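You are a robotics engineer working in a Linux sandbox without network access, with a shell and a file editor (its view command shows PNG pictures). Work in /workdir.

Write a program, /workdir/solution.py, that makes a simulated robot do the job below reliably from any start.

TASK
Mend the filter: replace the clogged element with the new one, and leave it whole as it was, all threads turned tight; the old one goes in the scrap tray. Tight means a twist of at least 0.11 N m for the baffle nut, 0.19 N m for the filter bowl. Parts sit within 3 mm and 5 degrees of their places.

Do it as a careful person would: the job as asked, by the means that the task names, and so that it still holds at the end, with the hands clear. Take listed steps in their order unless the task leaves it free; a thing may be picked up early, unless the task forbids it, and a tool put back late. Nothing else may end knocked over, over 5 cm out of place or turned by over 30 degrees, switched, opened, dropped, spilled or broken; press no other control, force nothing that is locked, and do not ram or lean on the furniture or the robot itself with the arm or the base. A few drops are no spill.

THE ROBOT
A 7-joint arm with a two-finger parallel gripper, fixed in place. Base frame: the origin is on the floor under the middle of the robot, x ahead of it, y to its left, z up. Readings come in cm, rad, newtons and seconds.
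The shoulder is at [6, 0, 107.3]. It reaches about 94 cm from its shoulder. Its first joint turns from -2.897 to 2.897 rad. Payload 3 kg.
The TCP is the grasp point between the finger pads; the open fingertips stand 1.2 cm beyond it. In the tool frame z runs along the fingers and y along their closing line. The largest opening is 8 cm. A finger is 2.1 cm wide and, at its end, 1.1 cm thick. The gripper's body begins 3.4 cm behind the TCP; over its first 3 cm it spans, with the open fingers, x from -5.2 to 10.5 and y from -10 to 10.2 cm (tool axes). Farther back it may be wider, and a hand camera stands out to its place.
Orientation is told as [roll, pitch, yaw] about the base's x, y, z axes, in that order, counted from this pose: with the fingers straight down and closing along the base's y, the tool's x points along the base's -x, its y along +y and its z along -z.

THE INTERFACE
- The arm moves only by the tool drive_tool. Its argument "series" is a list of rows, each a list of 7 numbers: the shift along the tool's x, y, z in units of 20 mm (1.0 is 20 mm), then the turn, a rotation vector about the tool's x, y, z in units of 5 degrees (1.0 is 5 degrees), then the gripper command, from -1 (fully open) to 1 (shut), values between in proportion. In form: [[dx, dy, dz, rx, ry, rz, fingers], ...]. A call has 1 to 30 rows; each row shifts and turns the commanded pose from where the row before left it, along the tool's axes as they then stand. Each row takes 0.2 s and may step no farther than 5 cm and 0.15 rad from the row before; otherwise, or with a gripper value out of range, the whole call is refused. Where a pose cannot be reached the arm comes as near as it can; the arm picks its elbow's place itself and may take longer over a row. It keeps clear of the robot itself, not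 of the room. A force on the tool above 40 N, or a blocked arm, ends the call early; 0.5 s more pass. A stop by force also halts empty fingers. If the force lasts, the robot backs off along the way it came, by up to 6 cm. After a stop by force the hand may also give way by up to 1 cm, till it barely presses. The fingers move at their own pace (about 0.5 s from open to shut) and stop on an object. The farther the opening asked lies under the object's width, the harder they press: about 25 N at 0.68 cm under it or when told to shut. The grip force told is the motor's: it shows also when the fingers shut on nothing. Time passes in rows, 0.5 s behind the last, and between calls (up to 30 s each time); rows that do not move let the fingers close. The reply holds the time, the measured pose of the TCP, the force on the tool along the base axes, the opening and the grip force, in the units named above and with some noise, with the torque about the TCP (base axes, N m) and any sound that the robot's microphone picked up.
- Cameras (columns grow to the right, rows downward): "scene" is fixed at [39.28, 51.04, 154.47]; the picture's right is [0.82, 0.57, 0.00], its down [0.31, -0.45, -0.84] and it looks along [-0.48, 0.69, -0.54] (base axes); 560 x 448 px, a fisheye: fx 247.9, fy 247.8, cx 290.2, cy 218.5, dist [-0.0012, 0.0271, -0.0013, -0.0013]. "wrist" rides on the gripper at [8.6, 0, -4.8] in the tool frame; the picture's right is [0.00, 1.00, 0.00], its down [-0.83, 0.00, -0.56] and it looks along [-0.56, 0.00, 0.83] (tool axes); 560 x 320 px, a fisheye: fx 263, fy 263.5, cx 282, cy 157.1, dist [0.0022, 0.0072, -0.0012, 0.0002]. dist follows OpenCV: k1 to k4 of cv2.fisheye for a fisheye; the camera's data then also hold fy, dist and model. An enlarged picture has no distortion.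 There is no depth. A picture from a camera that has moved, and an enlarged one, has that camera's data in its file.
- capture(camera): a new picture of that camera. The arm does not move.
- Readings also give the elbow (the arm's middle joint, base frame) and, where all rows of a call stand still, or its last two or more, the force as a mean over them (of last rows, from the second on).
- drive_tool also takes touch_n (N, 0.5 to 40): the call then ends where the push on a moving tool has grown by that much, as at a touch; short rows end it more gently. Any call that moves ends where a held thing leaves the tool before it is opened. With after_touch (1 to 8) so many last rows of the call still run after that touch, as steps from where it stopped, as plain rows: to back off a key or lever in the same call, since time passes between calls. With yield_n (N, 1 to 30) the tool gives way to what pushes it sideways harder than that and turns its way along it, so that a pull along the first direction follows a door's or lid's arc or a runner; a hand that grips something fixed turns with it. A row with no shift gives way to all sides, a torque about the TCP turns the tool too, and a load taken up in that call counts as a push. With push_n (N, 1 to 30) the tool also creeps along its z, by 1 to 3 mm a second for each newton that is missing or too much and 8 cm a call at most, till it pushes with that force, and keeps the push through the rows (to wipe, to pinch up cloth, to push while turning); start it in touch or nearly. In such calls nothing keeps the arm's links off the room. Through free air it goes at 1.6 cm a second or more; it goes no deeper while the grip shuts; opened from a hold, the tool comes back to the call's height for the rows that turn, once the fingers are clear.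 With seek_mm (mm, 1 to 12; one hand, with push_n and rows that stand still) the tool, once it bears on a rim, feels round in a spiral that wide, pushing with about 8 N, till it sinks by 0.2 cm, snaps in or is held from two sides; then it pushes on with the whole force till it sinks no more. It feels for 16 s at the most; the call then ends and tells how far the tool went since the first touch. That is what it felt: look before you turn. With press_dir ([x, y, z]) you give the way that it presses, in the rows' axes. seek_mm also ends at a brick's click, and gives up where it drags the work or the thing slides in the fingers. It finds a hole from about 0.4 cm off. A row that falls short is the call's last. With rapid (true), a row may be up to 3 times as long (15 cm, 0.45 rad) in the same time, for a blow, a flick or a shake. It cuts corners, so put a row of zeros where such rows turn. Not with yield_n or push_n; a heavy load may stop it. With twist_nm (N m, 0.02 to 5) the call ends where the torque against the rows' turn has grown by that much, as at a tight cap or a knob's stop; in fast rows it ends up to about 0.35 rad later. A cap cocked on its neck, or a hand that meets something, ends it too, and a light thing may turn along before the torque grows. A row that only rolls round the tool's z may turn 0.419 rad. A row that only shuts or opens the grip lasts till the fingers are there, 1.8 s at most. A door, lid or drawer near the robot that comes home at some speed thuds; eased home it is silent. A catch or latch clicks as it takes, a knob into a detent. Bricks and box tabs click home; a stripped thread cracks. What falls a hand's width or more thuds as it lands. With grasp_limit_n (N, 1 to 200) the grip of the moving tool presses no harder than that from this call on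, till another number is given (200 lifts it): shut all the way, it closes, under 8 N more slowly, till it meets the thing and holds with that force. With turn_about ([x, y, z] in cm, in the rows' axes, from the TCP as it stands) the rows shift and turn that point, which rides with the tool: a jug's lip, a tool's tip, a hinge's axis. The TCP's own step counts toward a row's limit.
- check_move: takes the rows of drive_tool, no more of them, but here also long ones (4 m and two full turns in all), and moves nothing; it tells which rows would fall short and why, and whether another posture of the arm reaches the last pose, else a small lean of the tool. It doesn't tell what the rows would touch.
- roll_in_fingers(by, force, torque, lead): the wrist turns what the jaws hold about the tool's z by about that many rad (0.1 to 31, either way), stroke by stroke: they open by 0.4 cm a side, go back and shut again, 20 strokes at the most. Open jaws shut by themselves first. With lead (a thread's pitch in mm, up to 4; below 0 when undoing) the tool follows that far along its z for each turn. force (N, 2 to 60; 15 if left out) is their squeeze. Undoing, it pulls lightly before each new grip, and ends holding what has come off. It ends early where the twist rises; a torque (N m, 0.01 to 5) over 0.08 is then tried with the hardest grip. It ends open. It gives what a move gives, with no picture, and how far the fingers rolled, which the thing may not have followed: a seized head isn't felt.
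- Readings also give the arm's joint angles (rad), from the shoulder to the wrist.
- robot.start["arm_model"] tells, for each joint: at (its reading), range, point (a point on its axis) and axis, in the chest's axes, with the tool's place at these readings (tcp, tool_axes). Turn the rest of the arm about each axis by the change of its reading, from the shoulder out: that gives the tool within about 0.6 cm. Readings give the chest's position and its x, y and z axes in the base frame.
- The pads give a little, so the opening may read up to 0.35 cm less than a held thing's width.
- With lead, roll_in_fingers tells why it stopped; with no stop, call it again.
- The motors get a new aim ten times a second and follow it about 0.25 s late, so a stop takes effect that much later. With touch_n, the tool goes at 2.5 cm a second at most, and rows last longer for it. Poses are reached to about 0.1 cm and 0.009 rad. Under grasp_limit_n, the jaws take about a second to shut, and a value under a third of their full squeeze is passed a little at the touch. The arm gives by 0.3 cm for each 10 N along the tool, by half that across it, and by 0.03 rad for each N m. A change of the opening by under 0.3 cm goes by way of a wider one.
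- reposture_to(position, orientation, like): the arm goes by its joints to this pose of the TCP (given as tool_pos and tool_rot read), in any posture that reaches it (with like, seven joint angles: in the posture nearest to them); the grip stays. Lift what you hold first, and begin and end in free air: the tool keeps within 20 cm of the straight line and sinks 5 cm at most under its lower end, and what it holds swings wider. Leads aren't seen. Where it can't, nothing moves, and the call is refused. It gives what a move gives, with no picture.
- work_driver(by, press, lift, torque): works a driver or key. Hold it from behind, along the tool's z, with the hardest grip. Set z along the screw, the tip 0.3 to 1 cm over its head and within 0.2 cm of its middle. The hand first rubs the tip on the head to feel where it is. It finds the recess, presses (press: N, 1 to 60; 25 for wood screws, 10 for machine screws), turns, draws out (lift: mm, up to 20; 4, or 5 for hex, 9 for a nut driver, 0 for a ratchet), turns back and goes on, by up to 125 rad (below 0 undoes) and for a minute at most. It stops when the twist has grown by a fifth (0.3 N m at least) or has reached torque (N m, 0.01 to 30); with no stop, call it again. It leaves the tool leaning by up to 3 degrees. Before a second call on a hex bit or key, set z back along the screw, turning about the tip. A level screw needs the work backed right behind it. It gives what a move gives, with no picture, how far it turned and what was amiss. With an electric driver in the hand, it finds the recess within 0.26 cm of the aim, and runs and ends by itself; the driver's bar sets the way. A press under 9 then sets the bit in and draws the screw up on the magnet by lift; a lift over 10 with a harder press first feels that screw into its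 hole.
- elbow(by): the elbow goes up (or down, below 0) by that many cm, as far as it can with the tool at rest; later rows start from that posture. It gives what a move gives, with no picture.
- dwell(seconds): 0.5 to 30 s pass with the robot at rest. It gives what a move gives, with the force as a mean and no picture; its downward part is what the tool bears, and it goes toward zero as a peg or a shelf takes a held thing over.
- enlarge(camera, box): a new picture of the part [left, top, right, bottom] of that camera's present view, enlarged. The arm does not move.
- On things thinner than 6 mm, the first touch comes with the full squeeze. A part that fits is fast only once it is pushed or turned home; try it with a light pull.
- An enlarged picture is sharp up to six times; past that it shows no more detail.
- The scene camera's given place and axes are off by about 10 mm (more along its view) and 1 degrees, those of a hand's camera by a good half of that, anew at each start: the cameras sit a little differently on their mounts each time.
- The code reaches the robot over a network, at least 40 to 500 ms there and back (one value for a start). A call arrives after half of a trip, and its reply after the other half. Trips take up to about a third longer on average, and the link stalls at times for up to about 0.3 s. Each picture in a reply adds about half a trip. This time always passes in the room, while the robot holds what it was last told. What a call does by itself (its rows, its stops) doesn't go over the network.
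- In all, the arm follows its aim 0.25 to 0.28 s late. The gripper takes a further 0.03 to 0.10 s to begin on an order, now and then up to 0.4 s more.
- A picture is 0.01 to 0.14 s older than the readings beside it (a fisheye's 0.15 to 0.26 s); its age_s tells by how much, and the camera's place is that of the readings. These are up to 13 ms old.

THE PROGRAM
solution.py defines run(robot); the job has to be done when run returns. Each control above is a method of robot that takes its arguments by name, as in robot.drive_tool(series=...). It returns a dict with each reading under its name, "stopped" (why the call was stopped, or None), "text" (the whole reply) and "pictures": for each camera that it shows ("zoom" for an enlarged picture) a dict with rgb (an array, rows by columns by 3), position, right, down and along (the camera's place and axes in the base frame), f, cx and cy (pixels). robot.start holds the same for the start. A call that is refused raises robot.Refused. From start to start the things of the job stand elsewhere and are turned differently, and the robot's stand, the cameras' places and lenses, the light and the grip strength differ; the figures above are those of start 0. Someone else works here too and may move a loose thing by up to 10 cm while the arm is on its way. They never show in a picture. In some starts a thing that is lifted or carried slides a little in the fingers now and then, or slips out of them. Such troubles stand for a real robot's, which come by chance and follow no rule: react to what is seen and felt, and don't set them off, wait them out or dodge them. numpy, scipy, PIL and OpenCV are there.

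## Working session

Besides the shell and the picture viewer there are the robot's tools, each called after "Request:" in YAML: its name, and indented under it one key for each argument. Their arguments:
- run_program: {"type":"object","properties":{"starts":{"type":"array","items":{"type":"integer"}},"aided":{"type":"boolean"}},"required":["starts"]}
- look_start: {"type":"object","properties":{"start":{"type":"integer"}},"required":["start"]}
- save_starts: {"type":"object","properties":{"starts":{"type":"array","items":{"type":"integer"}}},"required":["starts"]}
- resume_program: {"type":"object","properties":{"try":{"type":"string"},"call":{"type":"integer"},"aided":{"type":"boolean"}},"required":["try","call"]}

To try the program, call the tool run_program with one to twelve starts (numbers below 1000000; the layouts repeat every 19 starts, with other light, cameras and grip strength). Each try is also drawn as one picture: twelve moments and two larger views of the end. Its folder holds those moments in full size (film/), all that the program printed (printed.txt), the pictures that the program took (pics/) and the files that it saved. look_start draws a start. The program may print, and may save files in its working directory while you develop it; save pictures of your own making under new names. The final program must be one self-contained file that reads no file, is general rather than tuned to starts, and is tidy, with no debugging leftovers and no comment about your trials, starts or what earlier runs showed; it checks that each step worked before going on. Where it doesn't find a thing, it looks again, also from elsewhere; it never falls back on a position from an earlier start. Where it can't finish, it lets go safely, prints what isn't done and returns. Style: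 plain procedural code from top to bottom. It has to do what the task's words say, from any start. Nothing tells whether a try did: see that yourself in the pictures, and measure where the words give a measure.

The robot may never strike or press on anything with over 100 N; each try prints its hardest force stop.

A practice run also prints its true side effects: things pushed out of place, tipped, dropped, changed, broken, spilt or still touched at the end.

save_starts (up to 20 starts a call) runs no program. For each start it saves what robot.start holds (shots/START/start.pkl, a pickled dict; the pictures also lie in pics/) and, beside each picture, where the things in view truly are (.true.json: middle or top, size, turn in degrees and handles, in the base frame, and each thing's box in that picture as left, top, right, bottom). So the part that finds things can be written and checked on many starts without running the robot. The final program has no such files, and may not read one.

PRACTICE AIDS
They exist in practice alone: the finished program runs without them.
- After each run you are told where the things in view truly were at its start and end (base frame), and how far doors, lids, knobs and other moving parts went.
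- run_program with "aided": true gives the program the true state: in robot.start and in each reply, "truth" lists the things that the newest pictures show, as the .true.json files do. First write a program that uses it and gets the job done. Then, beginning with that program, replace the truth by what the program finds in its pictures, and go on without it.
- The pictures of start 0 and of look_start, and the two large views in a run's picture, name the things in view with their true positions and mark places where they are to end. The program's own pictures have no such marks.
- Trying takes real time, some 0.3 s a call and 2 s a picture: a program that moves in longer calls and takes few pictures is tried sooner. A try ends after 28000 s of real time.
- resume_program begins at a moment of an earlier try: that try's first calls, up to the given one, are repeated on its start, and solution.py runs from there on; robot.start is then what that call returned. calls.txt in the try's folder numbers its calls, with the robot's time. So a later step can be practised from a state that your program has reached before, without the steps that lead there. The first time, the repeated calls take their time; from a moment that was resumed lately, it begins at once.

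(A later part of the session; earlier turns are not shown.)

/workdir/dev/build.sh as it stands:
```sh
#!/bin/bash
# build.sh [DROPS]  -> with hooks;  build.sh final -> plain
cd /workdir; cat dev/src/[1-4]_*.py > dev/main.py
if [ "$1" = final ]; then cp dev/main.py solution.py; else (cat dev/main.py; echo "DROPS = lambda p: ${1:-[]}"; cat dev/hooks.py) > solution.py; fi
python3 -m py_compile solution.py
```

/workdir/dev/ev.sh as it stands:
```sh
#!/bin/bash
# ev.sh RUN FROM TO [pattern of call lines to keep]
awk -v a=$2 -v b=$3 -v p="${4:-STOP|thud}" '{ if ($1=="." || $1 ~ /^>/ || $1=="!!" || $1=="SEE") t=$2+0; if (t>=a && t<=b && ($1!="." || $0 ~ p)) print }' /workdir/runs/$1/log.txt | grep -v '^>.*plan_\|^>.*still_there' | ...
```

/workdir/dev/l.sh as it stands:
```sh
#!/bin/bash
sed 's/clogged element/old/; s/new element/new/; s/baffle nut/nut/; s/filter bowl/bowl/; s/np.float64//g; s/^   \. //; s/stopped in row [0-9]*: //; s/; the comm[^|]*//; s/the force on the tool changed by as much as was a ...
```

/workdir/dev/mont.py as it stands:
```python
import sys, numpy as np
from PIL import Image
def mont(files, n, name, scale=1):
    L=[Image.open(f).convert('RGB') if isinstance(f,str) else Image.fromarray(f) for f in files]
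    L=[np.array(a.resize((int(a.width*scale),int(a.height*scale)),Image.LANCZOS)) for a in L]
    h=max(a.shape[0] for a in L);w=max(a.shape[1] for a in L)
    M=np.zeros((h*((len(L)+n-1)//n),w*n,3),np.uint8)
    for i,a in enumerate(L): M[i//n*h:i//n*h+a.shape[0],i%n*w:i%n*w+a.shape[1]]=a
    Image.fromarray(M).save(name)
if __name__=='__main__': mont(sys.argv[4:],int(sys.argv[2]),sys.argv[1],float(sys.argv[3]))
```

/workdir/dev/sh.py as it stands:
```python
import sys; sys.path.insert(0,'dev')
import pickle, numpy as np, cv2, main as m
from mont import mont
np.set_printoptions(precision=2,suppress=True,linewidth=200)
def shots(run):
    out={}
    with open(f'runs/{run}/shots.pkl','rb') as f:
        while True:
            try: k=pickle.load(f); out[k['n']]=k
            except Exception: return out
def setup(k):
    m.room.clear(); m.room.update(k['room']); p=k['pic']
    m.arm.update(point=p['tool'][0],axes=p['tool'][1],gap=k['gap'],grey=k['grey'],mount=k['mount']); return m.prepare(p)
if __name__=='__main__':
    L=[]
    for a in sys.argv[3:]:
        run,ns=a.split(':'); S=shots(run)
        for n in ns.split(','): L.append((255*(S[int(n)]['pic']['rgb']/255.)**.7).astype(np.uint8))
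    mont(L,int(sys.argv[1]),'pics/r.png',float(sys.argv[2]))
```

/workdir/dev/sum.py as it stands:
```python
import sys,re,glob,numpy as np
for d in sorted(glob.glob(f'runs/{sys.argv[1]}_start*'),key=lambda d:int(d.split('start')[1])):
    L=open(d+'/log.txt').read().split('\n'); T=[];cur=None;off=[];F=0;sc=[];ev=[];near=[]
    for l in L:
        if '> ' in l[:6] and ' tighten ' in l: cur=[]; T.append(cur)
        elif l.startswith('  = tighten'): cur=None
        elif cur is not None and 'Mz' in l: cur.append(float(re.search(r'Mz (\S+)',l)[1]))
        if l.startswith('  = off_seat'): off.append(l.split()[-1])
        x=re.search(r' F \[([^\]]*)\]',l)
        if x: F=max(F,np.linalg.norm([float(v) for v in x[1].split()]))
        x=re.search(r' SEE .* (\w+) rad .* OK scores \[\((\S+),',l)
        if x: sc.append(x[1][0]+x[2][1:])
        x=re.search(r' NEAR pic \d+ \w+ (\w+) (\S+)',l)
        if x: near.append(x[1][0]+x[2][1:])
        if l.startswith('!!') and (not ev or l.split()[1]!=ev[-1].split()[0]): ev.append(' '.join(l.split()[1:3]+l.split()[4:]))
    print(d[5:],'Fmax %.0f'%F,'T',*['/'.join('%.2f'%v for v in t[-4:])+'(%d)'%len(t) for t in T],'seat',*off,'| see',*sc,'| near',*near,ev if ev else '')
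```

```bash
cd /workdir; bash dev/ev.sh 024_start59 540 740 "." | cut -c1-190 | head -120; echo; sed -n 148,165p runs/024_start71/log.txt | bash dev/l.sh | cut -c1-220
```

```text
547.60 set_fingers<locate<look_round p [53.21 37.17 94. ] r [0. 0. 0.66] F [-0.2 0.6 0.9] g 7.99 0.00 q [-0.09 0.83 0.07] 
549.40 follow< p [53.21 37.15 94.42] r [0. 0. 0.66] F [ 0.3 -0.1 -0.2] g 7.99 0.00 q [-0.09 0.83 0.07] 
552.50 follow<follow<travel p [45.06 68.5 94.52] r [-0.01 -0.05 1.05] F [0.2 0.7 1. ] g 7.99 0.10 q [-0.27 1.19 0.1 ] 
553.50 look<look<open_view p [45.06 68.49 94.52] r [-0. -0.05 1.05] F [-0.2 1. 0.7] g 7.99 0.00 q [-0.27 1.18 0.1 ] 
 SEE 553.50 pic 28 nut rad 1.42 OK scores [(0.79, 0), (0.6, 180), (0.54, 107)] at [47.18 71.75 75.02] yaw 0.00 err [-0.02 0.05 0.12] true tilt 0 94.00
> 553.50 locate new
556.40 set_fingers<locate<look_round p [45.06 68.49 94.51] r [-0. -0.05 1.05] F [0.2 0.1 0.5] g 7.99 0.10 q [-0.27 1.18 0.1 ] 
558.90 follow<follow<travel p [42.18 53.45 94.36] r [-0. -0.01 0.97] F [-0.2 -0.3 0.2] g 7.99 0.00 q [-0.18 0.89 0.12] 
560.00 follow< p [42.2 53.47 93.92] r [-0. -0.01 0.97] F [0.2 0.2 0.4] g 7.99 0.00 q [-0.19 0.89 0.12] 
561.10 look<look<open_view p [42.19 53.48 93.93] r [-0. -0.01 0.97] F [-0.1 0.2 -0.5] g 7.99 0.10 q [-0.19 0.89 0.12] 
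 SEE 561.10 pic 29 new rad 3.00 OK scores [(0.86, 0), (0.38, 90)] at [43.36 54.69 76.07] yaw 0.00 err [ 0.06 -0.11 0.07] true tilt 0 174.00
> 561.10 take_off old
> 561.10 locate old
563.90 set_fingers<locate<look_round p [42.19 53.48 93.93] r [-0. -0.01 0.97] F [0.8 0.1 0. ] g 7.99 0.00 q [-0.19 0.89 0.12] 
567.10 follow<follow<travel p [67.41 41. 94.09] r [0.01 0. 0.59] F [0.4 0.4 0.6] g 7.99 0.00 q [-0.13 1.1 0.06] 
568.20 look<look<open_view p [67.39 41.06 93.95] r [0. 0. 0.59] F [0.1 0.3 0.5] g 7.99 0.20 q [-0.13 1.09 0.06] 
 SEE 568.20 pic 30 old rad 3.00 OK scores [(0.83, 90), (0.23, 0)] at [67.51 43.36 75.47] yaw 135.80 err [-0.09 -0.14 0.07] true tilt 90 -135.00
> 568.20 locate bowl
571.10 set_fingers<locate<look_round p [67.39 41.05 93.95] r [0. 0. 0.59] F [0.6 0.3 0.5] g 7.99 0.10 q [-0.13 1.09 0.06] 
573.30 follow<follow<travel p [53.34 37.23 93.98] r [-0. -0.01 0.66] F [-0.1 -0.5 0.5] g 7.99 0.00 q [-0.1 0.81 0.08] 
574.40 look<look<open_view p [53.35 37.28 93.98] r [-0. -0. 0.66] F [-0.3 -0.5 -0.4] g 7.99 0.00 q [-0.1 0.82 0.08] 
 SEE 574.40 pic 31 bowl rad 6.90 OK scores [(0.8, 0), (0.8, 0), (0.8, 0), (0.79, 0)] at [54.72 37.89 78.67] yaw 0.00 err [ 0.02 -0.01 0.07] true tilt 0 -98.00
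> 574.40 locate nut
582.70 set_fingers<locate<look_round p [53.35 37.27 93.99] r [-0. -0. 0.66] F [0.3 0.5 0. ] g 7.99 0.10 q [-0.1 0.82 0.08] 
584.40 follow< p [53.36 37.27 94.54] r [-0. -0. 0.66] F [ 0.7 -0.1 0.2] g 7.99 0.00 q [-0.1 0.83 0.07] 
587.40 follow<follow<travel p [45.11 68.51 94.28] r [ 0. -0.06 1.05] F [ 0.1 0.4 -0.7] g 7.99 0.00 q [-0.27 1.18 0.11] 
588.50 look<look<open_view p [45.1 68.51 94.31] r [ 0. -0.06 1.05] F [-0.1 0.2 -0.5] g 7.99 0.00 q [-0.27 1.17 0.11] 
 SEE 588.50 pic 32 nut rad 1.42 OK scores [(0.79, 0), (0.6, 180), (0.56, 107)] at [47.2 71.74 75.02] yaw 0.00 err [0. 0.04 0.12] true tilt 0 94.00
> 588.50 locate new
591.30 set_fingers<locate<look_round p [45.1 68.51 94.3 ] r [ 0. -0.06 1.05] F [-0.6 0.1 -0.3] g 7.99 0.10 q [-0.27 1.17 0.11] 
593.70 follow<follow<travel p [42.17 53.44 94.43] r [-0. -0. 0.97] F [-0.7 0.1 0.5] g 7.99 0.10 q [-0.19 0.9 0.13] 
594.70 follow< p [42.22 53.48 94.09] r [-0. 0. 0.97] F [ 0.9 -0.8 0. ] g 7.99 0.10 q [-0.19 0.9 0.13] 
595.80 look<look<open_view p [42.22 53.48 94.09] r [-0. 0. 0.97] F [-1. 0.5 -0.5] g 7.99 0.00 q [-0.19 0.9 0.13] 
 SEE 595.80 pic 33 new rad 3.00 OK scores [(0.87, 0), (0.36, 90)] at [43.35 54.72 76.07] yaw 0.00 err [ 0.05 -0.08 0.07] true tilt 0 174.00
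> 595.80 scrap old
>> 595.80 find_tray
598.40 follow< p [42.22 53.46 95.08] r [0. 0.01 0.97] F [0.7 0.5 0.2] g 7.99 0.10 q [-0.18 0.93 0.12] 
601.60 follow<follow<travel p [73.75 36.69 94.95] r [ 0.01 -0. 0.49] F [-0.4 0.7 0.3] g 7.99 0.00 q [-0.11 1.21 0.05] 
602.70 look<look<find_tray p [73.77 36.68 94.85] r [ 0. -0. 0.49] F [-0.1 0.2 -0.8] g 7.99 0.10 q [-0.11 1.21 0.05] 
>> 602.70 locate old
604.60 set_fingers<locate<scrap p [73.76 36.68 94.85] r [ 0. -0. 0.49] F [-0.6 0.1 -0.7] g 7.99 0.10 q [-0.11 1.21 0.05] 
606.50 follow<follow<travel p [67.59 41.21 94.93] r [ 0. -0. 0.59] F [ 1.1 -0.4 0. ] g 7.99 0.10 q [-0.13 1.11 0.07] 
607.50 follow< p [67.56 41.3 94.04] r [ 0. -0. 0.59] F [0.2 0.4 0.3] g 7.99 0.00 q [-0.13 1.1 0.07] 
608.60 look<look<open_view p [67.55 41.28 94.05] r [ 0. -0. 0.59] F [ 0. -0.6 -0.2] g 7.99 0.10 q [-0.13 1.09 0.07] 
 SEE 608.60 pic 35 old rad 3.00 OK scores [(0.84, 90), (0.22, 0)] at [67.57 43.37 75.47] yaw 134.27 err [-0.03 -0.13 0.07] true tilt 90 -135.00
>> 608.60 pick old
>>> 608.60 locate old
610.90 set_fingers<locate<pick p [67.55 41.28 94.04] r [ 0. -0. 0.59] F [ 1.2 -1. 0.3] g 7.99 0.10 q [-0.13 1.09 0.07] 
612.40 follow<follow<travel p [67.45 41.25 94.1 ] r [ 0. -0. 0.59] F [-0.4 -0.3 0.1] g 7.99 0.00 q [-0.13 1.09 0.07] 
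613.40 look<look<open_view p [67.49 41.26 94.04] r [ 0. -0. 0.59] F [-0.6 -0.2 0.2] g 7.99 0.00 q [-0.13 1.09 0.07] 
 SEE 613.40 pic 36 old rad 3.00 OK scores [(0.85, 90), (0.22, 0)] at [67.56 43.35 75.47] yaw 134.27 err [-0.04 -0.15 0.07] true tilt 90 -135.00
>>> 613.40 drag_clear old
!! 613.40 drag_clear Impasse the old is out of the hand's reach
!! 613.40 pick Impasse the old is out of the hand's reach
!! 613.40 scrap Impasse the old is out of the hand's reach
> 613.40 clear_hand
617.40 set_fingers<clear_hand p [67.49 41.26 94.04] r [ 0. -0. 0.59] F [0.2 0.5 0.2] g 7.99 0.00 q [-0.13 1.09 0.07] 
618.40 follow< p [67.48 41.25 93.88] r [-0.01 0. 0.59] F [-0.4 -0.6 0.2] g 7.99 0.00 q [-0.14 1.1 0.07] 
> 618.40 locate old
619.90 set_fingers<locate<look_round p [67.5 41.24 93.92] r [-0.01 0. 0.59] F [ 0.1 -0.1 0.6] g 7.99 0.10 q [-0.14 1.1 0.07] 
621.20 follow<follow<travel p [67.41 41.25 94.04] r [-0.01 0. 0.59] F [ 0.3 -0.6 0.4] g 7.99 0.10 q [-0.14 1.1 0.07] 
622.30 look<look<open_view p [67.4 41.25 94. ] r [-0.01 0. 0.59] F [-0.5 -0.6 -0.1] g 7.99 0.10 q [-0.14 1.1 0.07] 
 SEE 622.30 pic 37 old rad 3.00 OK scores [(0.83, 90), (0.22, 0)] at [67.53 43.41 75.47] yaw 134.27 err [-0.07 -0.09 0.07] true tilt 90 -135.00
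> 622.30 locate bowl
624.80 set_fingers<locate<look_round p [67.4 41.25 94.01] r [-0.01 0. 0.59] F [-0.2 0.1 0.9] g 7.99 0.10 q [-0.14 1.1 0.07] 
627.00 follow<follow<travel p [53.32 36.77 94.1 ] r [ 0.01 -0. 0.67] F [ 0.4 0.6 -0.4] g 7.99 0.10 q [-0.09 0.82 0.05] 
628.00 look<look<open_view p [53.33 36.75 94.09] r [0.01 0. 0.67] F [ 0.6 -0.5 0.4] g 7.99 0.10 q [-0.09 0.82 0.05] 
 SEE 628.00 pic 38 bowl rad 6.90 OK scores [(0.8, 0), (0.8, 0), (0.8, 0), (0.8, 0)] at [54.71 37.89 78.67] yaw 0.00 err [ 0.01 -0.01 0.07] true tilt 0 -98.00
> 628.00 locate nut
633.90 set_fingers<locate<look_round p [53.33 36.75 94.09] r [ 0.01 -0. 0.67] F [-0.3 -0.8 0.5] g 7.99 0.00 q [-0.09 0.82 0.05] 
635.70 follow< p [53.33 36.84 94.6 ] r [0. 0. 0.67] F [ 0.8 0.2 -0.5] g 7.99 0.10 q [-0.1 0.84 0.06] 
639.00 follow<follow<travel p [45.23 68.86 94.35] r [ 0. -0.06 1.05] F [ 0. -0.7 -0.2] g 7.99 0.00 q [-0.28 1.19 0.11] 
640.20 look<look<open_view p [45.24 68.87 94.37] r [ 0. -0.06 1.05] F [ 0.7 -0.7 0.7] g 7.99 0.10 q [-0.28 1.19 0.11] 
 SEE 640.20 pic 39 nut rad 1.42 OK scores [(0.79, 0), (0.61, 180), (0.55, 107)] at [47.25 71.74 75.02] yaw 0.00 err [0.05 0.04 0.12] true tilt 0 94.00
> 640.20 locate new
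643.50 set_fingers<locate<look_round p [45.24 68.87 94.37] r [ 0. -0.06 1.05] F [ 0.5 -0.7 -0.5] g 7.99 0.10 q [-0.28 1.19 0.11] 
645.90 follow<follow<travel p [42.2 53.34 94.43] r [-0.01 -0.01 0.98] F [ 0.4 0.3 -0.3] g 7.99 0.20 q [-0.2 0.9 0.12] 
647.00 follow< p [42.17 53.39 94.03] r [-0.01 -0. 0.97] F [ 0.2 -0.6 0.3] g 7.99 0.10 q [-0.2 0.9 0.13] 
648.10 look<look<open_view p [42.18 53.39 94.04] r [-0.01 -0. 0.97] F [-0.6 -0.3 -0.7] g 7.99 0.00 q [-0.2 0.9 0.13] 
 SEE 648.10 pic 40 new rad 3.00 OK scores [(0.86, 0), (0.37, 90)] at [43.3 54.71 76.07] yaw 0.00 err [ 0. -0.09 0.07] true tilt 0 174.00
> 648.10 scrap old
>> 648.10 find_tray
650.60 follow< p [42.09 53.42 94.98] r [0.01 0. 0.98] F [-0.6 -0.3 -1.3] g 7.99 0.00 q [-0.18 0.92 0.11] 
654.10 follow<follow<travel p [73.95 36.47 94.93] r [0.01 0. 0.48] F [-0.1 0.2 0.5] g 7.99 0.10 q [-0.11 1.22 0.05] 
655.20 look<look<find_tray p [73.95 36.46 94.95] r [0.01 0. 0.48] F [-0.3 -0.5 0.3] g 7.99 0.10 q [-0.12 1.22 0.05] 
>> 655.20 locate old
657.10 set_fingers<locate<scrap p [73.95 36.46 94.95] r [0.01 0. 0.48] F [-0.2 -0.6 0.4] g 7.99 0.00 q [-0.12 1.22 0.05] 
659.00 follow<follow<travel p [67.38 41.16 95.02] r [-0.01 -0. 0.59] F [ 0.2 -0.5 0.1] g 7.99 0.00 q [-0.14 1.11 0.07] 
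660.00 follow< p [67.37 41.34 94.06] r [-0.01 -0. 0.59] F [ 0.2 -0.3 0. ] g 7.99 0.20 q [-0.14 1.09 0.08] 
661.10 look<look<open_view p [67.36 41.34 94.04] r [-0.01 -0. 0.59] F [-0.7 -0.2 0.5] g 7.99 0.10 q [-0.14 1.09 0.08] 
 SEE 661.10 pic 42 old rad 3.00 OK scores [(0.84, 90), (0.22, 0)] at [67.54 43.37 75.47] yaw 134.27 err [-0.06 -0.13 0.07] true tilt 90 -135.00
>> 661.10 pick old
>>> 661.10 locate old
664.10 set_fingers<locate<pick p [67.36 41.34 94.04] r [-0.01 -0. 0.59] F [ 0.4 -0.4 -0.2] g 7.99 0.20 q [-0.14 1.09 0.08] 
665.50 follow<follow<travel p [67.39 41.23 94.05] r [0.01 0. 0.59] F [ 0.8 -0.2 -0.2] g 7.99 0.00 q [-0.13 1.1 0.07] 
666.60 look<look<open_view p [67.39 41.23 94.07] r [0.01 0. 0.59] F [0.5 0.3 0.2] g 7.99 0.10 q [-0.13 1.1 0.07] 
 SEE 666.60 pic 43 old rad 3.00 OK scores [(0.84, 90), (0.22, 0)] at [67.56 43.33 75.47] yaw 134.27 err [-0.04 -0.17 0.07] true tilt 90 -135.00
 = plan_grasp (([66.83, 44.08, 75.62]), -0.53, 0.0, 6.07, [])
670.50 set_fingers<pick<scrap p [67.38 41.23 93.97] r [0.01 0. 0.59] F [ 0.7 0.1 -0.5] g 6.09 0.10 q [-0.13 1.1 0.07] 
673.60 follow<follow<travel p [66.81 43.98 93.92] r [-0. -0. -0.54] F [ 0.1 -0.4 -0.4] g 6.09 0.00 q [0. 1.12 1.16] 
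675.00 follow< p [66.69 43.93 86.2 ] r [-0. -0. -0.54] F [ 0.7 -0.1 -0.7] g 6.09 0.00 q [0. 0.99 1.16] 
680.10 follow< p [66.88 44.05 79.94] r [-0. -0. -0.54] F [-0.2 0.3 -0.3] g 6.09 0.10 q [0. 0.91 1.16] 
681.20 look<look<still_there p [66.87 44.05 79.95] r [-0. -0. -0.54] F [0.5 0.5 0.4] g 6.09 0.10 q [0. 0.91 1.16] 
 NEAR pic 44 old 0.47 err [-0.15 -0.17 0.07]
 = still_there False
>>> 681.20 locate old
683.60 set_fingers<locate<pick p [66.87 44.05 79.95] r [-0. -0. -0.54] F [ 0.3 -1.1 0.2] g 8.00 0.00 q [0. 0.91 1.16] 
685.60 follow< p [66.72 44.05 93.77] r [ 0.01 -0. -0.54] F [-0.7 0.3 -0.8] g 8.00 0.00 q [0.01 1.1 1.16] 
688.70 follow<follow<travel p [67.57 41.12 94.08] r [ 0. -0. 0.59] F [-1.1 0.4 0.3] g 8.00 0.00 q [-0.14 1.09 0.06] 
689.70 look<look<open_view p [67.58 41.11 94.07] r [ 0. -0. 0.59] F [0.7 0.4 0.1] g 8.00 0.10 q [-0.14 1.09 0.07] 
 SEE 689.70 pic 45 old rad 3.00 OK scores [(0.84, 90), (0.23, 0)] at [67.54 43.39 75.47] yaw 134.27 err [-0.06 -0.11 0.07] true tilt 90 -135.00
 = plan_grasp (([66.81, 44.14, 75.62]), -0.53, 0.0, 6.07, [])
693.90 set_fingers<pick<scrap p [67.58 41.11 94.07] r [ 0. -0. 0.59] F [-0.7 -0.7 0. ] g 6.12 0.00 q [-0.14 1.09 0.07] 
697.00 follow<follow<travel p [66.75 44.13 94.13] r [ 0. 0. -0.54] F [1.5 0.1 0.5] g 6.12 0.10 q [0.01 1.12 1.17] 
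698.70 follow< p [66.86 44.12 86.1 ] r [ 0. 0. -0.54] F [ 0.6 -1.1 0.7] g 6.12 0.10 q [0.01 0.99 1.16] 
703.80 follow< p [66.82 44.1 79.93] r [ 0. 0. -0.54] F [-0.1 -0.1 -0.1] g 6.12 0.00 q [0.01 0.91 1.16] 
704.80 look<look<still_there p [66.81 44.09 79.93] r [ 0. 0. -0.54] F [-0.3 -0.6 1.1] g 6.12 0.20 q [0.01 0.91 1.16] 
 NEAR pic 46 old 0.46 err [-0.13 -0.19 0.07]
 = still_there False
706.80 follow< p [66.79 44.09 80. ] r [ 0. 0. -0.54] F [ 0.3 0.3 -0.9] g 6.12 0.10 q [0.01 0.91 1.16] 

401.70 set_fingers<reach_for_fitted<take_from_filter p [45.19 52.39 94.36] r [ 0. 0. -0.47] F [ 0.6 -0.6 0.7] Mz 0.03 g 7.62 0.00 q [-0.36 0.95 1.62] 
402.80 follow<follow<move p [45.18 52.31 92.34] r [ 0. 0. -0.47] F [-0.1 1.4 0.7] Mz 0.00 g 7.62 0.00 q [-0.37 0.91 1.63] 
403.80 follow<follow<move p [45.26 52.32 92.34] r [ 0. 0. -0.47] F [-0.3 -0.8 -1.3] Mz 0.03 g 7.62 0.10 q [-0.38 0.92 1.63] 
408.60 follow<follow<move p [45.27 52.25 86.57] r [ 0. 0. -0.47] F [0.9 0. 0. ] Mz -0.01 g 7.62 0.00 q [-0.43 0.82 1.66] 
>>> 408.60 unscrew bowl 0.60
410.30 set_fingers<regrip<unscrew p [45.26 52.25 86.59] r [ 0. 0. -0.47] F [ 0.1 0.3 -0.8] Mz 0.01 g 6.51 0.00 q [-0.43 0.82 1.66] 
411.30 spin<regrip<unscrew p [45.26 52.25 86.59] r [ 0. 0. -0.47] F [-0.3 -0.4 -0.4] Mz 0.00 g 6.51 0.10 q [-0.43 0.82 1.66] 
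412.50 follow<follow<move p [45.28 52.38 86.57] r [-0. 0. -0.47] F [-0.2 0. -0.7] Mz -0.01 g 6.51 0.10 q [-0.43 0.82 1.66] 
414.10 set_fingers<take_hold<regrip p [45.26 52.34 86.57] r [-0. 0. -0.47] F [-0.2 -0.1 0.6] Mz 0.01 g 4.91 20.50 q [-0.43 0.82 1.66] 
415.10 follow<follow<move p [45.26 52.34 86.57] r [-0. 0. -0.47] F [-2.5 -1.2 0.8] Mz 0.01 g 4.91 21.00 q [-0.43 0.82 1.66] | off [-0.06 -0.01 1.77] tilt 0 yaw 22.00
416.60 spin<unscrew<take_from_filter p [45.31 52.34 86.66] r [ 0. -0. 0.18] F [-1.5 1.8 0.2] Mz 0.01 g 4.82 20.30 q [-0.54 0.85 1.07] STOP the force on the tool passed its limit at 40 N (the readings are from af | off [ 
417.60 follow<follow<move p [45.31 52.34 86.66] r [ 0. -0. 0.18] F [ 0.5 1.1 -1.1] Mz 0.06 g 4.82 19.90 q [-0.54 0.85 1.07] | off [ 0.02 -0.04 1.86] tilt 0 yaw 23.00
418.70 follow<follow<move p [45.36 52.38 87. ] r [ 0. -0. 0.18] F [-0.2 -0.2 -1.3] Mz 0.03 g 4.82 19.70 q [-0.53 0.85 1.07] | off [0.06 0.03 1.8 ] tilt 0 yaw 23.00
419.70 follow<follow<move p [45.36 52.36 87.08] r [ 0. -0. 0.18] F [ 0.3 -0.1 -1.1] Mz 0.00 g 4.82 20.20 q [-0.53 0.86 1.07] | off [0.06 0.05 1.78] tilt 0 yaw 23.00
420.80 follow<follow<move p [45.29 52.33 87.29] r [ 0. -0. 0.18] F [ 0. -0.4 -0.3] Mz -0.04 g 4.82 19.90 q [-0.53 0.86 1.07] | off [ 0.1 -0.01 1.89] tilt 0 yaw 23.00
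425.80 follow<follow<move p [45.28 52.27 93.6 ] r [ 0. -0. 0.18] F [0.1 0.5 0.3] Mz -0.01 g 4.82 20.00 q [-0.45 0.96 1.02] | off [0.08 0.04 1.9 ] tilt 0 yaw 23.00
>> 425.80 put_down
>>> 425.80 plan_release
```

```bash
cd /workdir; bash dev/ev.sh 024_start59 705 740 "." | cut -c1-220 | head -60; python3 dev/sh.py 2 1 024_start59:45,46,47,48
```

```text
706.80 follow< p [66.79 44.09 80. ] r [ 0. 0. -0.54] F [ 0.3 0.3 -0.9] g 6.12 0.10 q [0.01 0.91 1.16] 
710.70 follow< p [66.83 44.18 75.78] r [ 0. 0. -0.54] F [0. 0.2 0.8] g 6.12 0.00 q [0.01 0.87 1.16] 
712.50 set_fingers<take_hold<pick p [66.83 44.18 75.77] r [ 0. 0. -0.54] F [ 0.2 0.5 -0.5] g 2.67 44.10 q [0.01 0.87 1.16] 
714.40 follow< p [66.7 44.17 77.15] r [-0. 0. -0.54] F [-0.5 0.5 0. ] g 2.67 43.50 q [0.01 0.88 1.16] | off [-1.07 -0.03 0.35] tilt 90 yaw -122.00
>> 714.40 put_down
 = plan_release (([76.28, 38.14, 76.52]), 0.77, -0.27, 1.29, 0.26)
717.10 follow< p [66.65 44.14 81.05] r [-0. 0. -0.54] F [-0.1 0.6 -0.1] g 2.67 44.00 q [0.01 0.92 1.16] | off [-1.01 -0.03 0.35] tilt 90 yaw -122.00
720.60 follow<follow<travel p [76.33 38.11 79.34] r [ 0. -0.28 0.77] F [-0.4 0.4 -0.6] g 2.67 44.00 q [-0.23 0.61 -0.2 ] | off [-0.98 -0.04 0.32] tilt 106 yaw -74.00
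721.80 follow< p [76.32 38.22 79.02] r [-0. -0.27 0.77] F [0.3 0.6 0.1] g 2.67 44.10 q [-0.23 0.61 -0.2 ] | off [-1.06 0.02 0.32] tilt 106 yaw -74.00
725.20 follow< p [76.34 38.15 76.46] r [-0. -0.27 0.77] F [-0.4 -0.1 -0.1] g 2.67 43.20 q [-0.24 0.59 -0.2 ] STOP touch| off [-1.01 0.01 0.34] tilt 106 yaw -74.00
726.90 set_fingers<put_down<scrap p [76.34 38.15 76.46] r [-0. -0.27 0.77] F [-0.5 0.6 -0.3] g 3.25 0.00 q [-0.24 0.59 -0.2 ] 
728.50 set_fingers<put_down<scrap p [76.34 38.15 76.46] r [-0. -0.27 0.77] F [-0.6 -0.8 -0.9] g 4.85 0.10 q [-0.24 0.59 -0.2 ] 
729.60 follow< p [76.44 37.98 80.38] r [-0. -0.27 0.77] F [-0.4 -0.6 -0.6] g 4.85 0.10 q [-0.23 0.62 -0.2 ] 
>> 729.60 find_tray
731.80 follow< p [76.3 38.02 94.96] r [-0. -0.27 0.77] F [-0.6 0.4 0.4] g 4.85 0.10 q [-0.19 0.82 -0.21] 
733.60 follow<follow<travel p [73.67 36.82 94.95] r [ 0. -0. 0.5] F [ 0. -0.4 0.2] g 4.85 0.00 q [-0.17 1.21 0.07] 
734.70 look<look<find_tray p [73.68 36.87 94.95] r [ 0. -0. 0.5] F [-0.1 1. 0.3] g 4.85 0.10 q [-0.17 1.22 0.07] 
>> 734.70 locate old
736.90 set_fingers<locate<scrap p [73.68 36.87 94.95] r [ 0. -0. 0.5] F [-0.3 0.1 0.1] g 7.96 0.10 q [-0.17 1.22 0.07] 
738.60 follow<follow<travel p [74.02 37.03 94.91] r [-0.01 0. 0.49] F [-0.1 0.3 0. ] g 7.96 0.00 q [-0.18 1.24 0.08] 
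739.60 follow< p [74.11 37.05 94.04] r [0. 0. 0.5] F [-0.7 0.3 0.8] g 7.96 0.00 q [-0.18 1.22 0.07] 
```

View /workdir/pics/r.png

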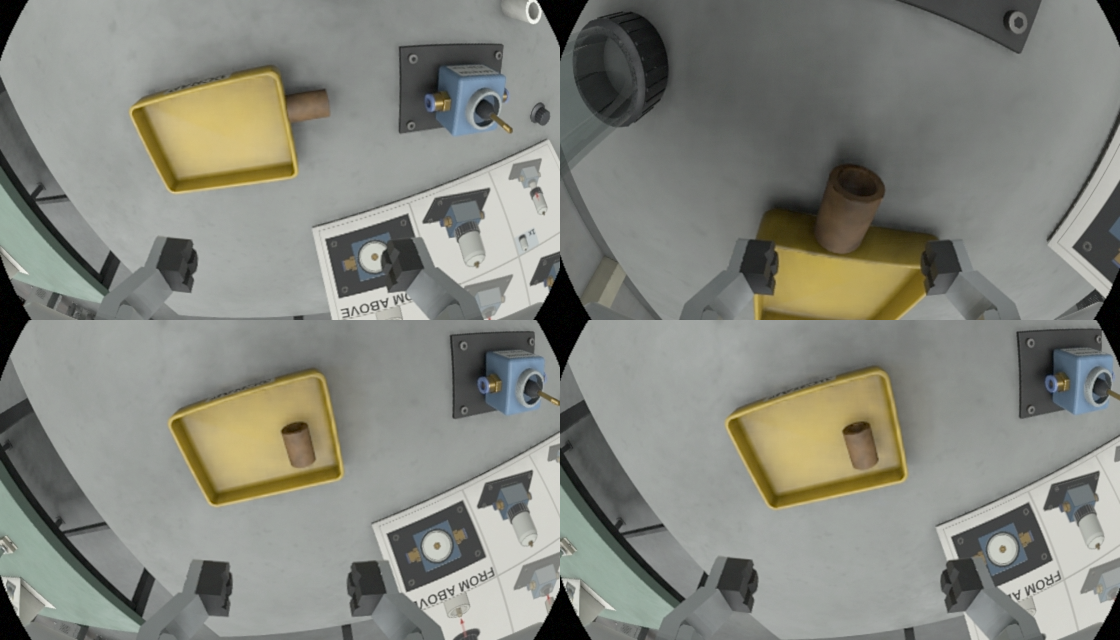

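```bash
cd /workdir; cp -r dev/src dev/src_024; bash dev/build.sh; tail -c 300 solution.py; grep -n "^DROPS" solution.py
```

```text
n(robot):
    _DROPS.extend(DROPS(robot.start['tool_pos'])); _rng[0] = np.random.default_rng(int(robot.start['pictures']['wrist']['rgb'].sum()) % 100000)
    try: _run(_Spy(robot))
    except Exception: _log(_tb.format_exc()); print(_tb.format_exc()[-600:])
    _log('END', _D['clock'], _D['truth'])
1287:DROPS = lambda p: []
```

Request:
run_program:
  starts: [72,73,74,75,76,77,78,79,80,81,82,83]
  aided: true

```text
start 72: the program ran to its end; ended at 920 s after 615 calls; force stops 0; side effects: none; picture: runs/025_start72/film.png
truly, at the start (base frame, cm): new element middle [23.2, 72.7, 76.0], turned -103.0 degrees; baffle nut middle [34.6, 55.9, 84.5], turned -45.0 degrees; filter bowl middle [34.6, 55.9, 84.2], turned -45.0 degrees; clogged element middle [34.6, 55.9, 81.6], turned -45.0 degrees; scrap tray top [54.4, 37.5, 74.5], turned -45.0 degrees; scrap tray middle [54.4, 37.5, 75.5], turned -45.0 degrees
truly, at the end (base frame, cm): new element middle [34.6, 55.9, 81.6], turned -103.0 degrees; baffle nut middle [34.6, 55.9, 84.5], turned 159.0 degrees; filter bowl middle [34.6, 55.9, 84.2], turned 166.0 degrees; clogged element middle [54.5, 37.4, 76.5], turned -45.0 degrees; scrap tray top [54.4, 37.5, 74.5], turned -45.0 degrees; scrap tray middle [54.4, 37.5, 75.5], turned -45.0 degrees; leaflet middle [54.7, 75.0, 87.3], turned -59.0 degrees
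baffle nut: the baffle nut slipped out of the fingers
The filter is mended.

start 73: the program ran to its end; ended at 794 s after 534 calls; force stops 0; side effects: none; picture: runs/025_start73/film.png
truly, at the start (base frame, cm): new element middle [35.8, 81.9, 76.0], turned -84.0 degrees; baffle nut middle [41.7, 62.9, 84.5], turned -45.0 degrees; filter bowl middle [41.7, 62.9, 84.2], turned -45.0 degrees; clogged element middle [41.7, 62.9, 81.6], turned -45.0 degrees; scrap tray top [61.5, 44.6, 74.5], turned -45.0 degrees
truly, at the end (base frame, cm): new element middle [41.7, 63.0, 81.6], turned -84.0 degrees; baffle nut middle [41.7, 62.9, 84.5], turned 59.0 degrees; filter bowl middle [41.7, 62.9, 84.2], turned 162.0 degrees; clogged element middle [61.4, 44.7, 76.5], turned -45.0 degrees; scrap tray top [61.5, 44.6, 74.5], turned -45.0 degrees; scrap tray middle [61.5, 44.6, 75.5], turned -45.0 degrees; leaflet middle [74.9, 83.6, 87.3], turned -41.0 degrees
The filter is mended.

start 74: the program ran to its end; ended at 788 s after 541 calls; force stops 0; side effects: none; picture: runs/025_start74/film.png
truly, at the start (base frame, cm): new element middle [43.3, 71.3, 76.0], turned 143.0 degrees; baffle nut middle [48.8, 55.9, 84.5], turned -45.0 degrees; filter bowl middle [48.8, 55.9, 84.2], turned -45.0 degrees; clogged element middle [48.8, 55.9, 81.6], turned -45.0 degrees; scrap tray top [68.6, 37.5, 74.5], turned -45.0 degrees
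truly, at the end (base frame, cm): new element middle [48.7, 55.9, 81.6], turned 138.0 degrees; baffle nut middle [48.8, 55.9, 84.5], turned 162.0 degrees; filter bowl middle [48.8, 55.9, 84.2], turned 169.0 degrees; clogged element middle [68.6, 37.5, 76.5], turned -45.0 degrees; scrap tray top [68.6, 37.5, 74.5], turned -45.0 degrees; scrap tray middle [68.6, 37.5, 75.5], turned -45.0 degrees; leaflet middle [76.0, 73.0, 87.3], turned -29.0 degrees
The filter is mended.

start 75: the program ran to its end; ended at 770 s after 529 calls; force stops 0; side effects: none; picture: runs/025_start75/film.png
truly, at the start (base frame, cm): new element middle [20.0, 55.7, 76.0], turned 38.0 degrees; baffle nut middle [41.7, 48.8, 84.5], turned -45.0 degrees; filter bowl middle [41.7, 48.8, 84.2], turned -45.0 degrees; clogged element middle [41.7, 48.8, 81.6], turned -45.0 degrees; scrap tray top [61.5, 30.4, 74.5], turned -45.0 degrees
truly, at the end (base frame, cm): new element middle [41.7, 48.7, 81.6], turned 38.0 degrees; baffle nut middle [41.7, 48.8, 84.5], turned 137.0 degrees; filter bowl middle [41.7, 48.8, 84.2], turned 173.0 degrees; clogged element middle [61.6, 30.4, 76.5], turned -45.0 degrees; scrap tray top [61.5, 30.4, 74.5], turned -45.0 degrees; scrap tray middle [61.5, 30.4, 75.5], turned -45.0 degrees
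The filter is mended.

start 76: the program ran to its end; ended at 856 s after 549 calls; force stops 0; side effects: none; picture: runs/025_start76/film.png
truly, at the start (base frame, cm): new element middle [27.7, 70.8, 76.0], turned 81.0 degrees; baffle nut middle [38.2, 59.4, 84.5], turned -45.0 degrees; filter bowl middle [38.2, 59.4, 84.2], turned -45.0 degrees; clogged element middle [38.2, 59.4, 81.6], turned -45.0 degrees; scrap tray top [58.0, 41.0, 74.5], turned -45.0 degrees
truly, at the end (base frame, cm): new element middle [38.2, 59.4, 81.6], turned 80.0 degrees; baffle nut middle [38.2, 59.4, 84.5], turned 0.0 degrees; filter bowl middle [38.2, 59.4, 84.2], turned 168.0 degrees; clogged element middle [58.0, 41.0, 76.5], turned -45.0 degrees; scrap tray top [58.0, 41.0, 74.5], turned -45.0 degrees; scrap tray middle [58.0, 41.0, 75.5], turned -45.0 degrees; leaflet middle [61.7, 66.2, 87.3], turned -51.0 degrees
The filter is mended.

start 77: the program ran to its end; ended at 781 s after 517 calls; force stops 0; side effects: none; picture: runs/025_start77/film.png
truly, at the start (base frame, cm): new element middle [82.6, 12.9, 76.0], turned -36.0 degrees; baffle nut middle [69.0, 10.0, 84.5], turned -90.0 degrees; filter bowl middle [69.0, 10.0, 84.2], turned -90.0 degrees; clogged element middle [69.0, 10.0, 81.6], turned -90.0 degrees; scrap tray top [70.0, -17.0, 74.5], turned -90.0 degrees
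truly, at the end (base frame, cm): new element middle [69.0, 10.0, 81.6], turned -37.0 degrees; baffle nut middle [69.0, 10.0, 84.5], turned -162.0 degrees; filter bowl middle [69.0, 10.0, 84.2], turned 100.0 degrees; clogged element middle [70.0, -17.0, 76.5], turned -92.0 degrees; scrap tray top [70.0, -17.0, 74.5], turned -90.0 degrees; scrap tray middle [70.0, -17.0, 75.5], turned -90.0 degrees
The filter is mended.

start 78: the program ran to its end; ended at 894 s after 529 calls; force stops 0; side effects: none; picture: runs/025_start78/film.png
truly, at the start (base frame, cm): new element middle [43.3, 54.8, 76.0], turned 174.0 degrees; baffle nut middle [55.9, 55.9, 84.5], turned -45.0 degrees; filter bowl middle [55.9, 55.9, 84.2], turned -45.0 degrees; clogged element middle [55.9, 55.9, 81.6], turned -45.0 degrees; scrap tray top [75.7, 37.5, 74.5], turned -45.0 degrees
truly, at the end (base frame, cm): new element middle [55.9, 55.8, 81.6], turned 174.0 degrees; baffle nut middle [55.9, 55.9, 84.5], turned 138.0 degrees; filter bowl middle [55.9, 55.9, 84.2], turned 166.0 degrees; clogged element middle [75.8, 37.4, 76.5], turned -45.0 degrees; scrap tray top [75.7, 37.5, 74.5], turned -45.0 degrees; scrap tray middle [75.7, 37.5, 75.5], turned -45.0 degrees; leaflet middle [70.0, 75.2, 87.3], turned -33.0 degrees
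The filter is mended.

start 79: the program ran to its end; ended at 865 s after 533 calls; force stops 0; side effects: none; picture: runs/025_start79/film.png
truly, at the start (base frame, cm): new element middle [30.9, 56.3, 76.0], turned -117.0 degrees; baffle nut middle [45.2, 52.3, 84.5], turned -45.0 degrees; filter bowl middle [45.2, 52.3, 84.2], turned -45.0 degrees; clogged element middle [45.2, 52.3, 81.6], turned -45.0 degrees; scrap tray top [65.0, 34.0, 74.5], turned -45.0 degrees
truly, at the end (base frame, cm): new element middle [45.2, 52.3, 81.6], turned -117.0 degrees; baffle nut middle [45.2, 52.3, 84.5], turned 173.0 degrees; filter bowl middle [45.2, 52.3, 84.2], turned 172.0 degrees; clogged element middle [65.0, 34.0, 76.5], turned -45.0 degrees; scrap tray top [65.0, 34.0, 74.5], turned -45.0 degrees; scrap tray middle [65.0, 34.0, 75.5], turned -45.0 degrees
The filter is mended.

start 80: the program ran to its end; ended at 979 s after 509 calls; force stops 0; side effects: none; picture: runs/025_start80/film.png
truly, at the start (base frame, cm): new element middle [26.1, 59.8, 76.0], turned 136.0 degrees; baffle nut middle [48.8, 55.9, 84.5], turned -45.0 degrees; filter bowl middle [48.8, 55.9, 84.2], turned -45.0 degrees; clogged element middle [48.8, 55.9, 81.6], turned -45.0 degrees; scrap tray top [68.6, 37.5, 74.5], turned -45.0 degrees
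truly, at the end (base frame, cm): new element middle [48.8, 55.8, 81.6], turned 134.0 degrees; baffle nut middle [48.8, 55.9, 84.5], turned -174.0 degrees; filter bowl middle [48.8, 55.9, 84.2], turned 170.0 degrees; clogged element middle [68.5, 37.5, 76.5], turned -45.0 degrees; scrap tray top [68.6, 37.5, 74.5], turned -45.0 degrees; scrap tray middle [68.6, 37.5, 75.5], turned -45.0 degrees
The filter is mended.

start 81: the program ran to its end; ended at 763 s after 512 calls; force stops 0; side effects: none; picture: runs/025_start81/film.png
truly, at the start (base frame, cm): new element middle [35.7, 59.8, 76.0], turned -95.0 degrees; baffle nut middle [45.3, 66.5, 84.5], turned -45.0 degrees; filter bowl middle [45.3, 66.5, 84.2], turned -45.0 degrees; clogged element middle [45.3, 66.5, 81.6], turned -45.0 degrees; scrap tray top [65.1, 48.1, 74.5], turned -45.0 degrees
truly, at the end (base frame, cm): new element middle [45.3, 66.4, 81.6], turned -94.0 degrees; baffle nut middle [45.3, 66.5, 84.5], turned -168.0 degrees; filter bowl middle [45.3, 66.5, 84.2], turned 171.0 degrees; clogged element middle [65.2, 48.0, 76.5], turned -45.0 degrees; scrap tray top [65.1, 48.1, 74.5], turned -45.0 degrees; scrap tray middle [65.1, 48.1, 75.5], turned -45.0 degrees
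The filter is mended.

start 82: the program ran to its end; ended at 778 s after 522 calls; force stops 0; side effects: none; picture: runs/025_start82/film.png
truly, at the start (base frame, cm): new element middle [42.9, 70.0, 76.0], turned -25.0 degrees; baffle nut middle [52.3, 52.3, 84.5], turned -45.0 degrees; filter bowl middle [52.3, 52.3, 84.2], turned -45.0 degrees; clogged element middle [52.3, 52.3, 81.6], turned -45.0 degrees; scrap tray top [72.1, 34.0, 74.5], turned -45.0 degrees
truly, at the end (base frame, cm): new element middle [52.3, 52.3, 81.6], turned -26.0 degrees; baffle nut middle [52.3, 52.3, 84.5], turned 68.0 degrees; filter bowl middle [52.3, 52.3, 84.2], turned 170.0 degrees; clogged element middle [72.1, 34.1, 76.5], turned -45.0 degrees; scrap tray top [72.1, 34.0, 74.5], turned -45.0 degrees; scrap tray middle [72.1, 34.0, 75.5], turned -45.0 degrees; leaflet middle [87.0, 72.3, 87.3], turned -50.0 degrees
The filter is mended.

start 83: the program ran to its end; ended at 992 s after 541 calls; force stops 0; side effects: none; picture: runs/025_start83/film.png
truly, at the start (base frame, cm): new element middle [26.3, 81.5, 76.0], turned -25.0 degrees; baffle nut middle [34.6, 55.9, 84.5], turned -45.0 degrees; filter bowl middle [34.6, 55.9, 84.2], turned -45.0 degrees; clogged element middle [34.6, 55.9, 81.6], turned -45.0 degrees; scrap tray top [54.4, 37.5, 74.5], turned -45.0 degrees
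truly, at the end (base frame, cm): new element middle [34.6, 55.8, 81.6], turned -25.0 degrees; baffle nut middle [34.6, 55.9, 84.5], turned 58.0 degrees; filter bowl middle [34.6, 55.9, 84.2], turned 163.0 degrees; clogged element middle [54.5, 37.3, 76.5], turned -44.0 degrees; scrap tray top [54.4, 37.5, 74.5], turned -45.0 degrees; scrap tray middle [54.4, 37.5, 75.5], turned -45.0 degrees
The filter is mended.
```

```bash
cd /workdir; python3 dev/sum.py 025 | cut -c1-420; grep -c . runs/025_start72/log.txt; grep -h "thud\|crack" runs/025_start*/log.txt | bash dev/l.sh | cut -c1-200 | head
```

```text
025_start72 Fmax 11 T 0.11/0.18/0.18/0.27(8) 0.27/0.32/0.32/0.34(7) seat 0.07 | see e.86 e.91 b.81 e.9 n.84 b.8 e.9 b.8 n.84 e.91 b.8 n.83 e.89 e.77 e.91 b.8 n.84 e.9 n.83 b.8 n.83 n.83 n.83 n.83 n.84 b.79 n.82 b.81 b.8 e.77 | near e.73 n.67 n.00 n.70 n.62 b.73 ['319.50 put_down the baffle nut slipped out of the fingers', '615.20 lower_onto_filter the baffle nut slipped out of the fingers']
025_start73 Fmax 8 T 0.11/0.17/0.21/0.20(8) 0.26/0.30/0.38/0.29(8) seat 0.12 | see e.63 e.89 b.79 e.89 b.79 n.85 e.9 b.79 n.82 e.89 e.79 e.89 b.8 n.84 e.89 n.84 b.79 n.85 b.79 b.8 e.8 | near e.75 n.81 b.71 
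025_start74 Fmax 13 T 0.14/0.18/0.25(3) 0.27/0.34/0.28/0.32(4) seat 0.07 | see e.67 e.8 b.78 e.8 b.77 n.72 e.81 b.78 n.7 e.8 e.63 e.79 b.77 n.7 e.79 n.72 b.77 n.7 b.77 b.79 e.62 e.62 | near e.67 n.77 b.65 
025_start75 Fmax 12 T 0.06/0.16/0.12/0.25(10) 0.32/0.35/0.33(3) seat 0.12 | see e.82 e.89 b.81 e.88 b.8 n.85 e.9 b.82 n.86 e.88 e.72 e.89 b.8 n.84 e.89 n.86 b.8 n.84 b.81 b.8 e.76 | near e.71 n.79 b.69 
025_start76 Fmax 13 T 0.19/0.16/0.18/0.23(9) 0.21/0.34/0.33/0.37(6) seat 0.09 | see e.83 e.88 b.81 e.89 b.8 n.79 e.88 b.81 n.78 e.89 e.72 e.89 b.8 n.8 e.88 n.78 b.81 n.78 n.72 n.78 b.81 b.81 e.73 | near e.77 n.00 n.78 b.74 
025_start77 Fmax 9 T 0.12/0.11/0.16/0.24(17) 0.22/0.31/0.28/0.35(6) seat 0.16 | see e.92 e.89 b.78 e.93 b.79 n.83 e.91 b.79 n.82 e.92 e.76 e.92 b.79 n.83 e.92 n.82 b.79 n.81 b.79 b.79 e.77 | near e.75 n.78 b.73 
025_start78 Fmax 14 T 0.08/0.22/0.17/0.32(8) 0.25/0.31/0.31/0.33(6) seat 0.12 | see e.69 e.81 b.79 e.81 b.79 n.72 e.8 b.79 n.71 e.8 e.59 e.59 e.82 b.78 n.69 e.82 n.7 b.79 n.7 b.78 b.78 e.61 e.61 | near e.58 n.76 b.73 
025_start79 Fmax 11 T 0.15/0.15/0.22/0.21(7) 0.26/0.29/0.29/0.29(5) seat 0.03 | see e.79 e.86 b.8 e.87 b.79 n.78 e.86 b.79 n.78 e.85 e.7 e.86 b.79 n.77 e.86 n.78 b.79 n.78 n.57 n.79 n.78 b.8 b.8 e.7 | near e.71 n.00 n.78 b.71 
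025_start80 Fmax 9 T 0.16/0.20/0.28(3) 0.27/0.32/0.30/0.32(6) seat 0.10 | see e.78 e.86 b.8 e.87 b.8 n.78 e.87 b.8 n.79 e.87 e.71 e.87 b.8 n.79 e.86 n.79 b.81 n.78 b.8 b.8 e.72 | near e.71 n.77 b.69 
025_start81 Fmax 11 T 0.12/0.18/0.18/0.23(6) 0.24/0.29/0.28/0.32(6) seat 0.12 | see e.59 e.86 b.8 e.87 b.8 n.76 e.88 b.81 n.77 e.87 e.54 e.54 e.86 b.81 n.77 e.87 n.77 b.8 n.77 b.8 b.8 e.58 e.58 | near e.60 n.76 b.76 
025_start82 Fmax 10 T 0.12/0.18/0.23/0.23(13) 0.21/0.30/0.34/0.34(6) seat 0.10 | see e.79 e.87 b.8 e.89 b.79 n.83 e.88 b.8 n.83 e.89 e.77 e.87 b.79 n.82 e.89 n.83 b.79 n.83 b.79 b.79 e.78 | near e.73 n.81 b.71 
025_start83 Fmax 10 T 0.15/0.24/0.11/0.22(9) 0.22/0.30/0.32/0.29(7) seat 0.14 | see e.89 b.81 e.89 b.81 n.79 e.89 b.81 n.79 e.89 e.74 e.89 b.81 n.79 e.89 n.78 b.81 n.79 n.84 n.8 b.81 b.81 e.74 | near e.76 n.23 n.78 b.75 
662
```

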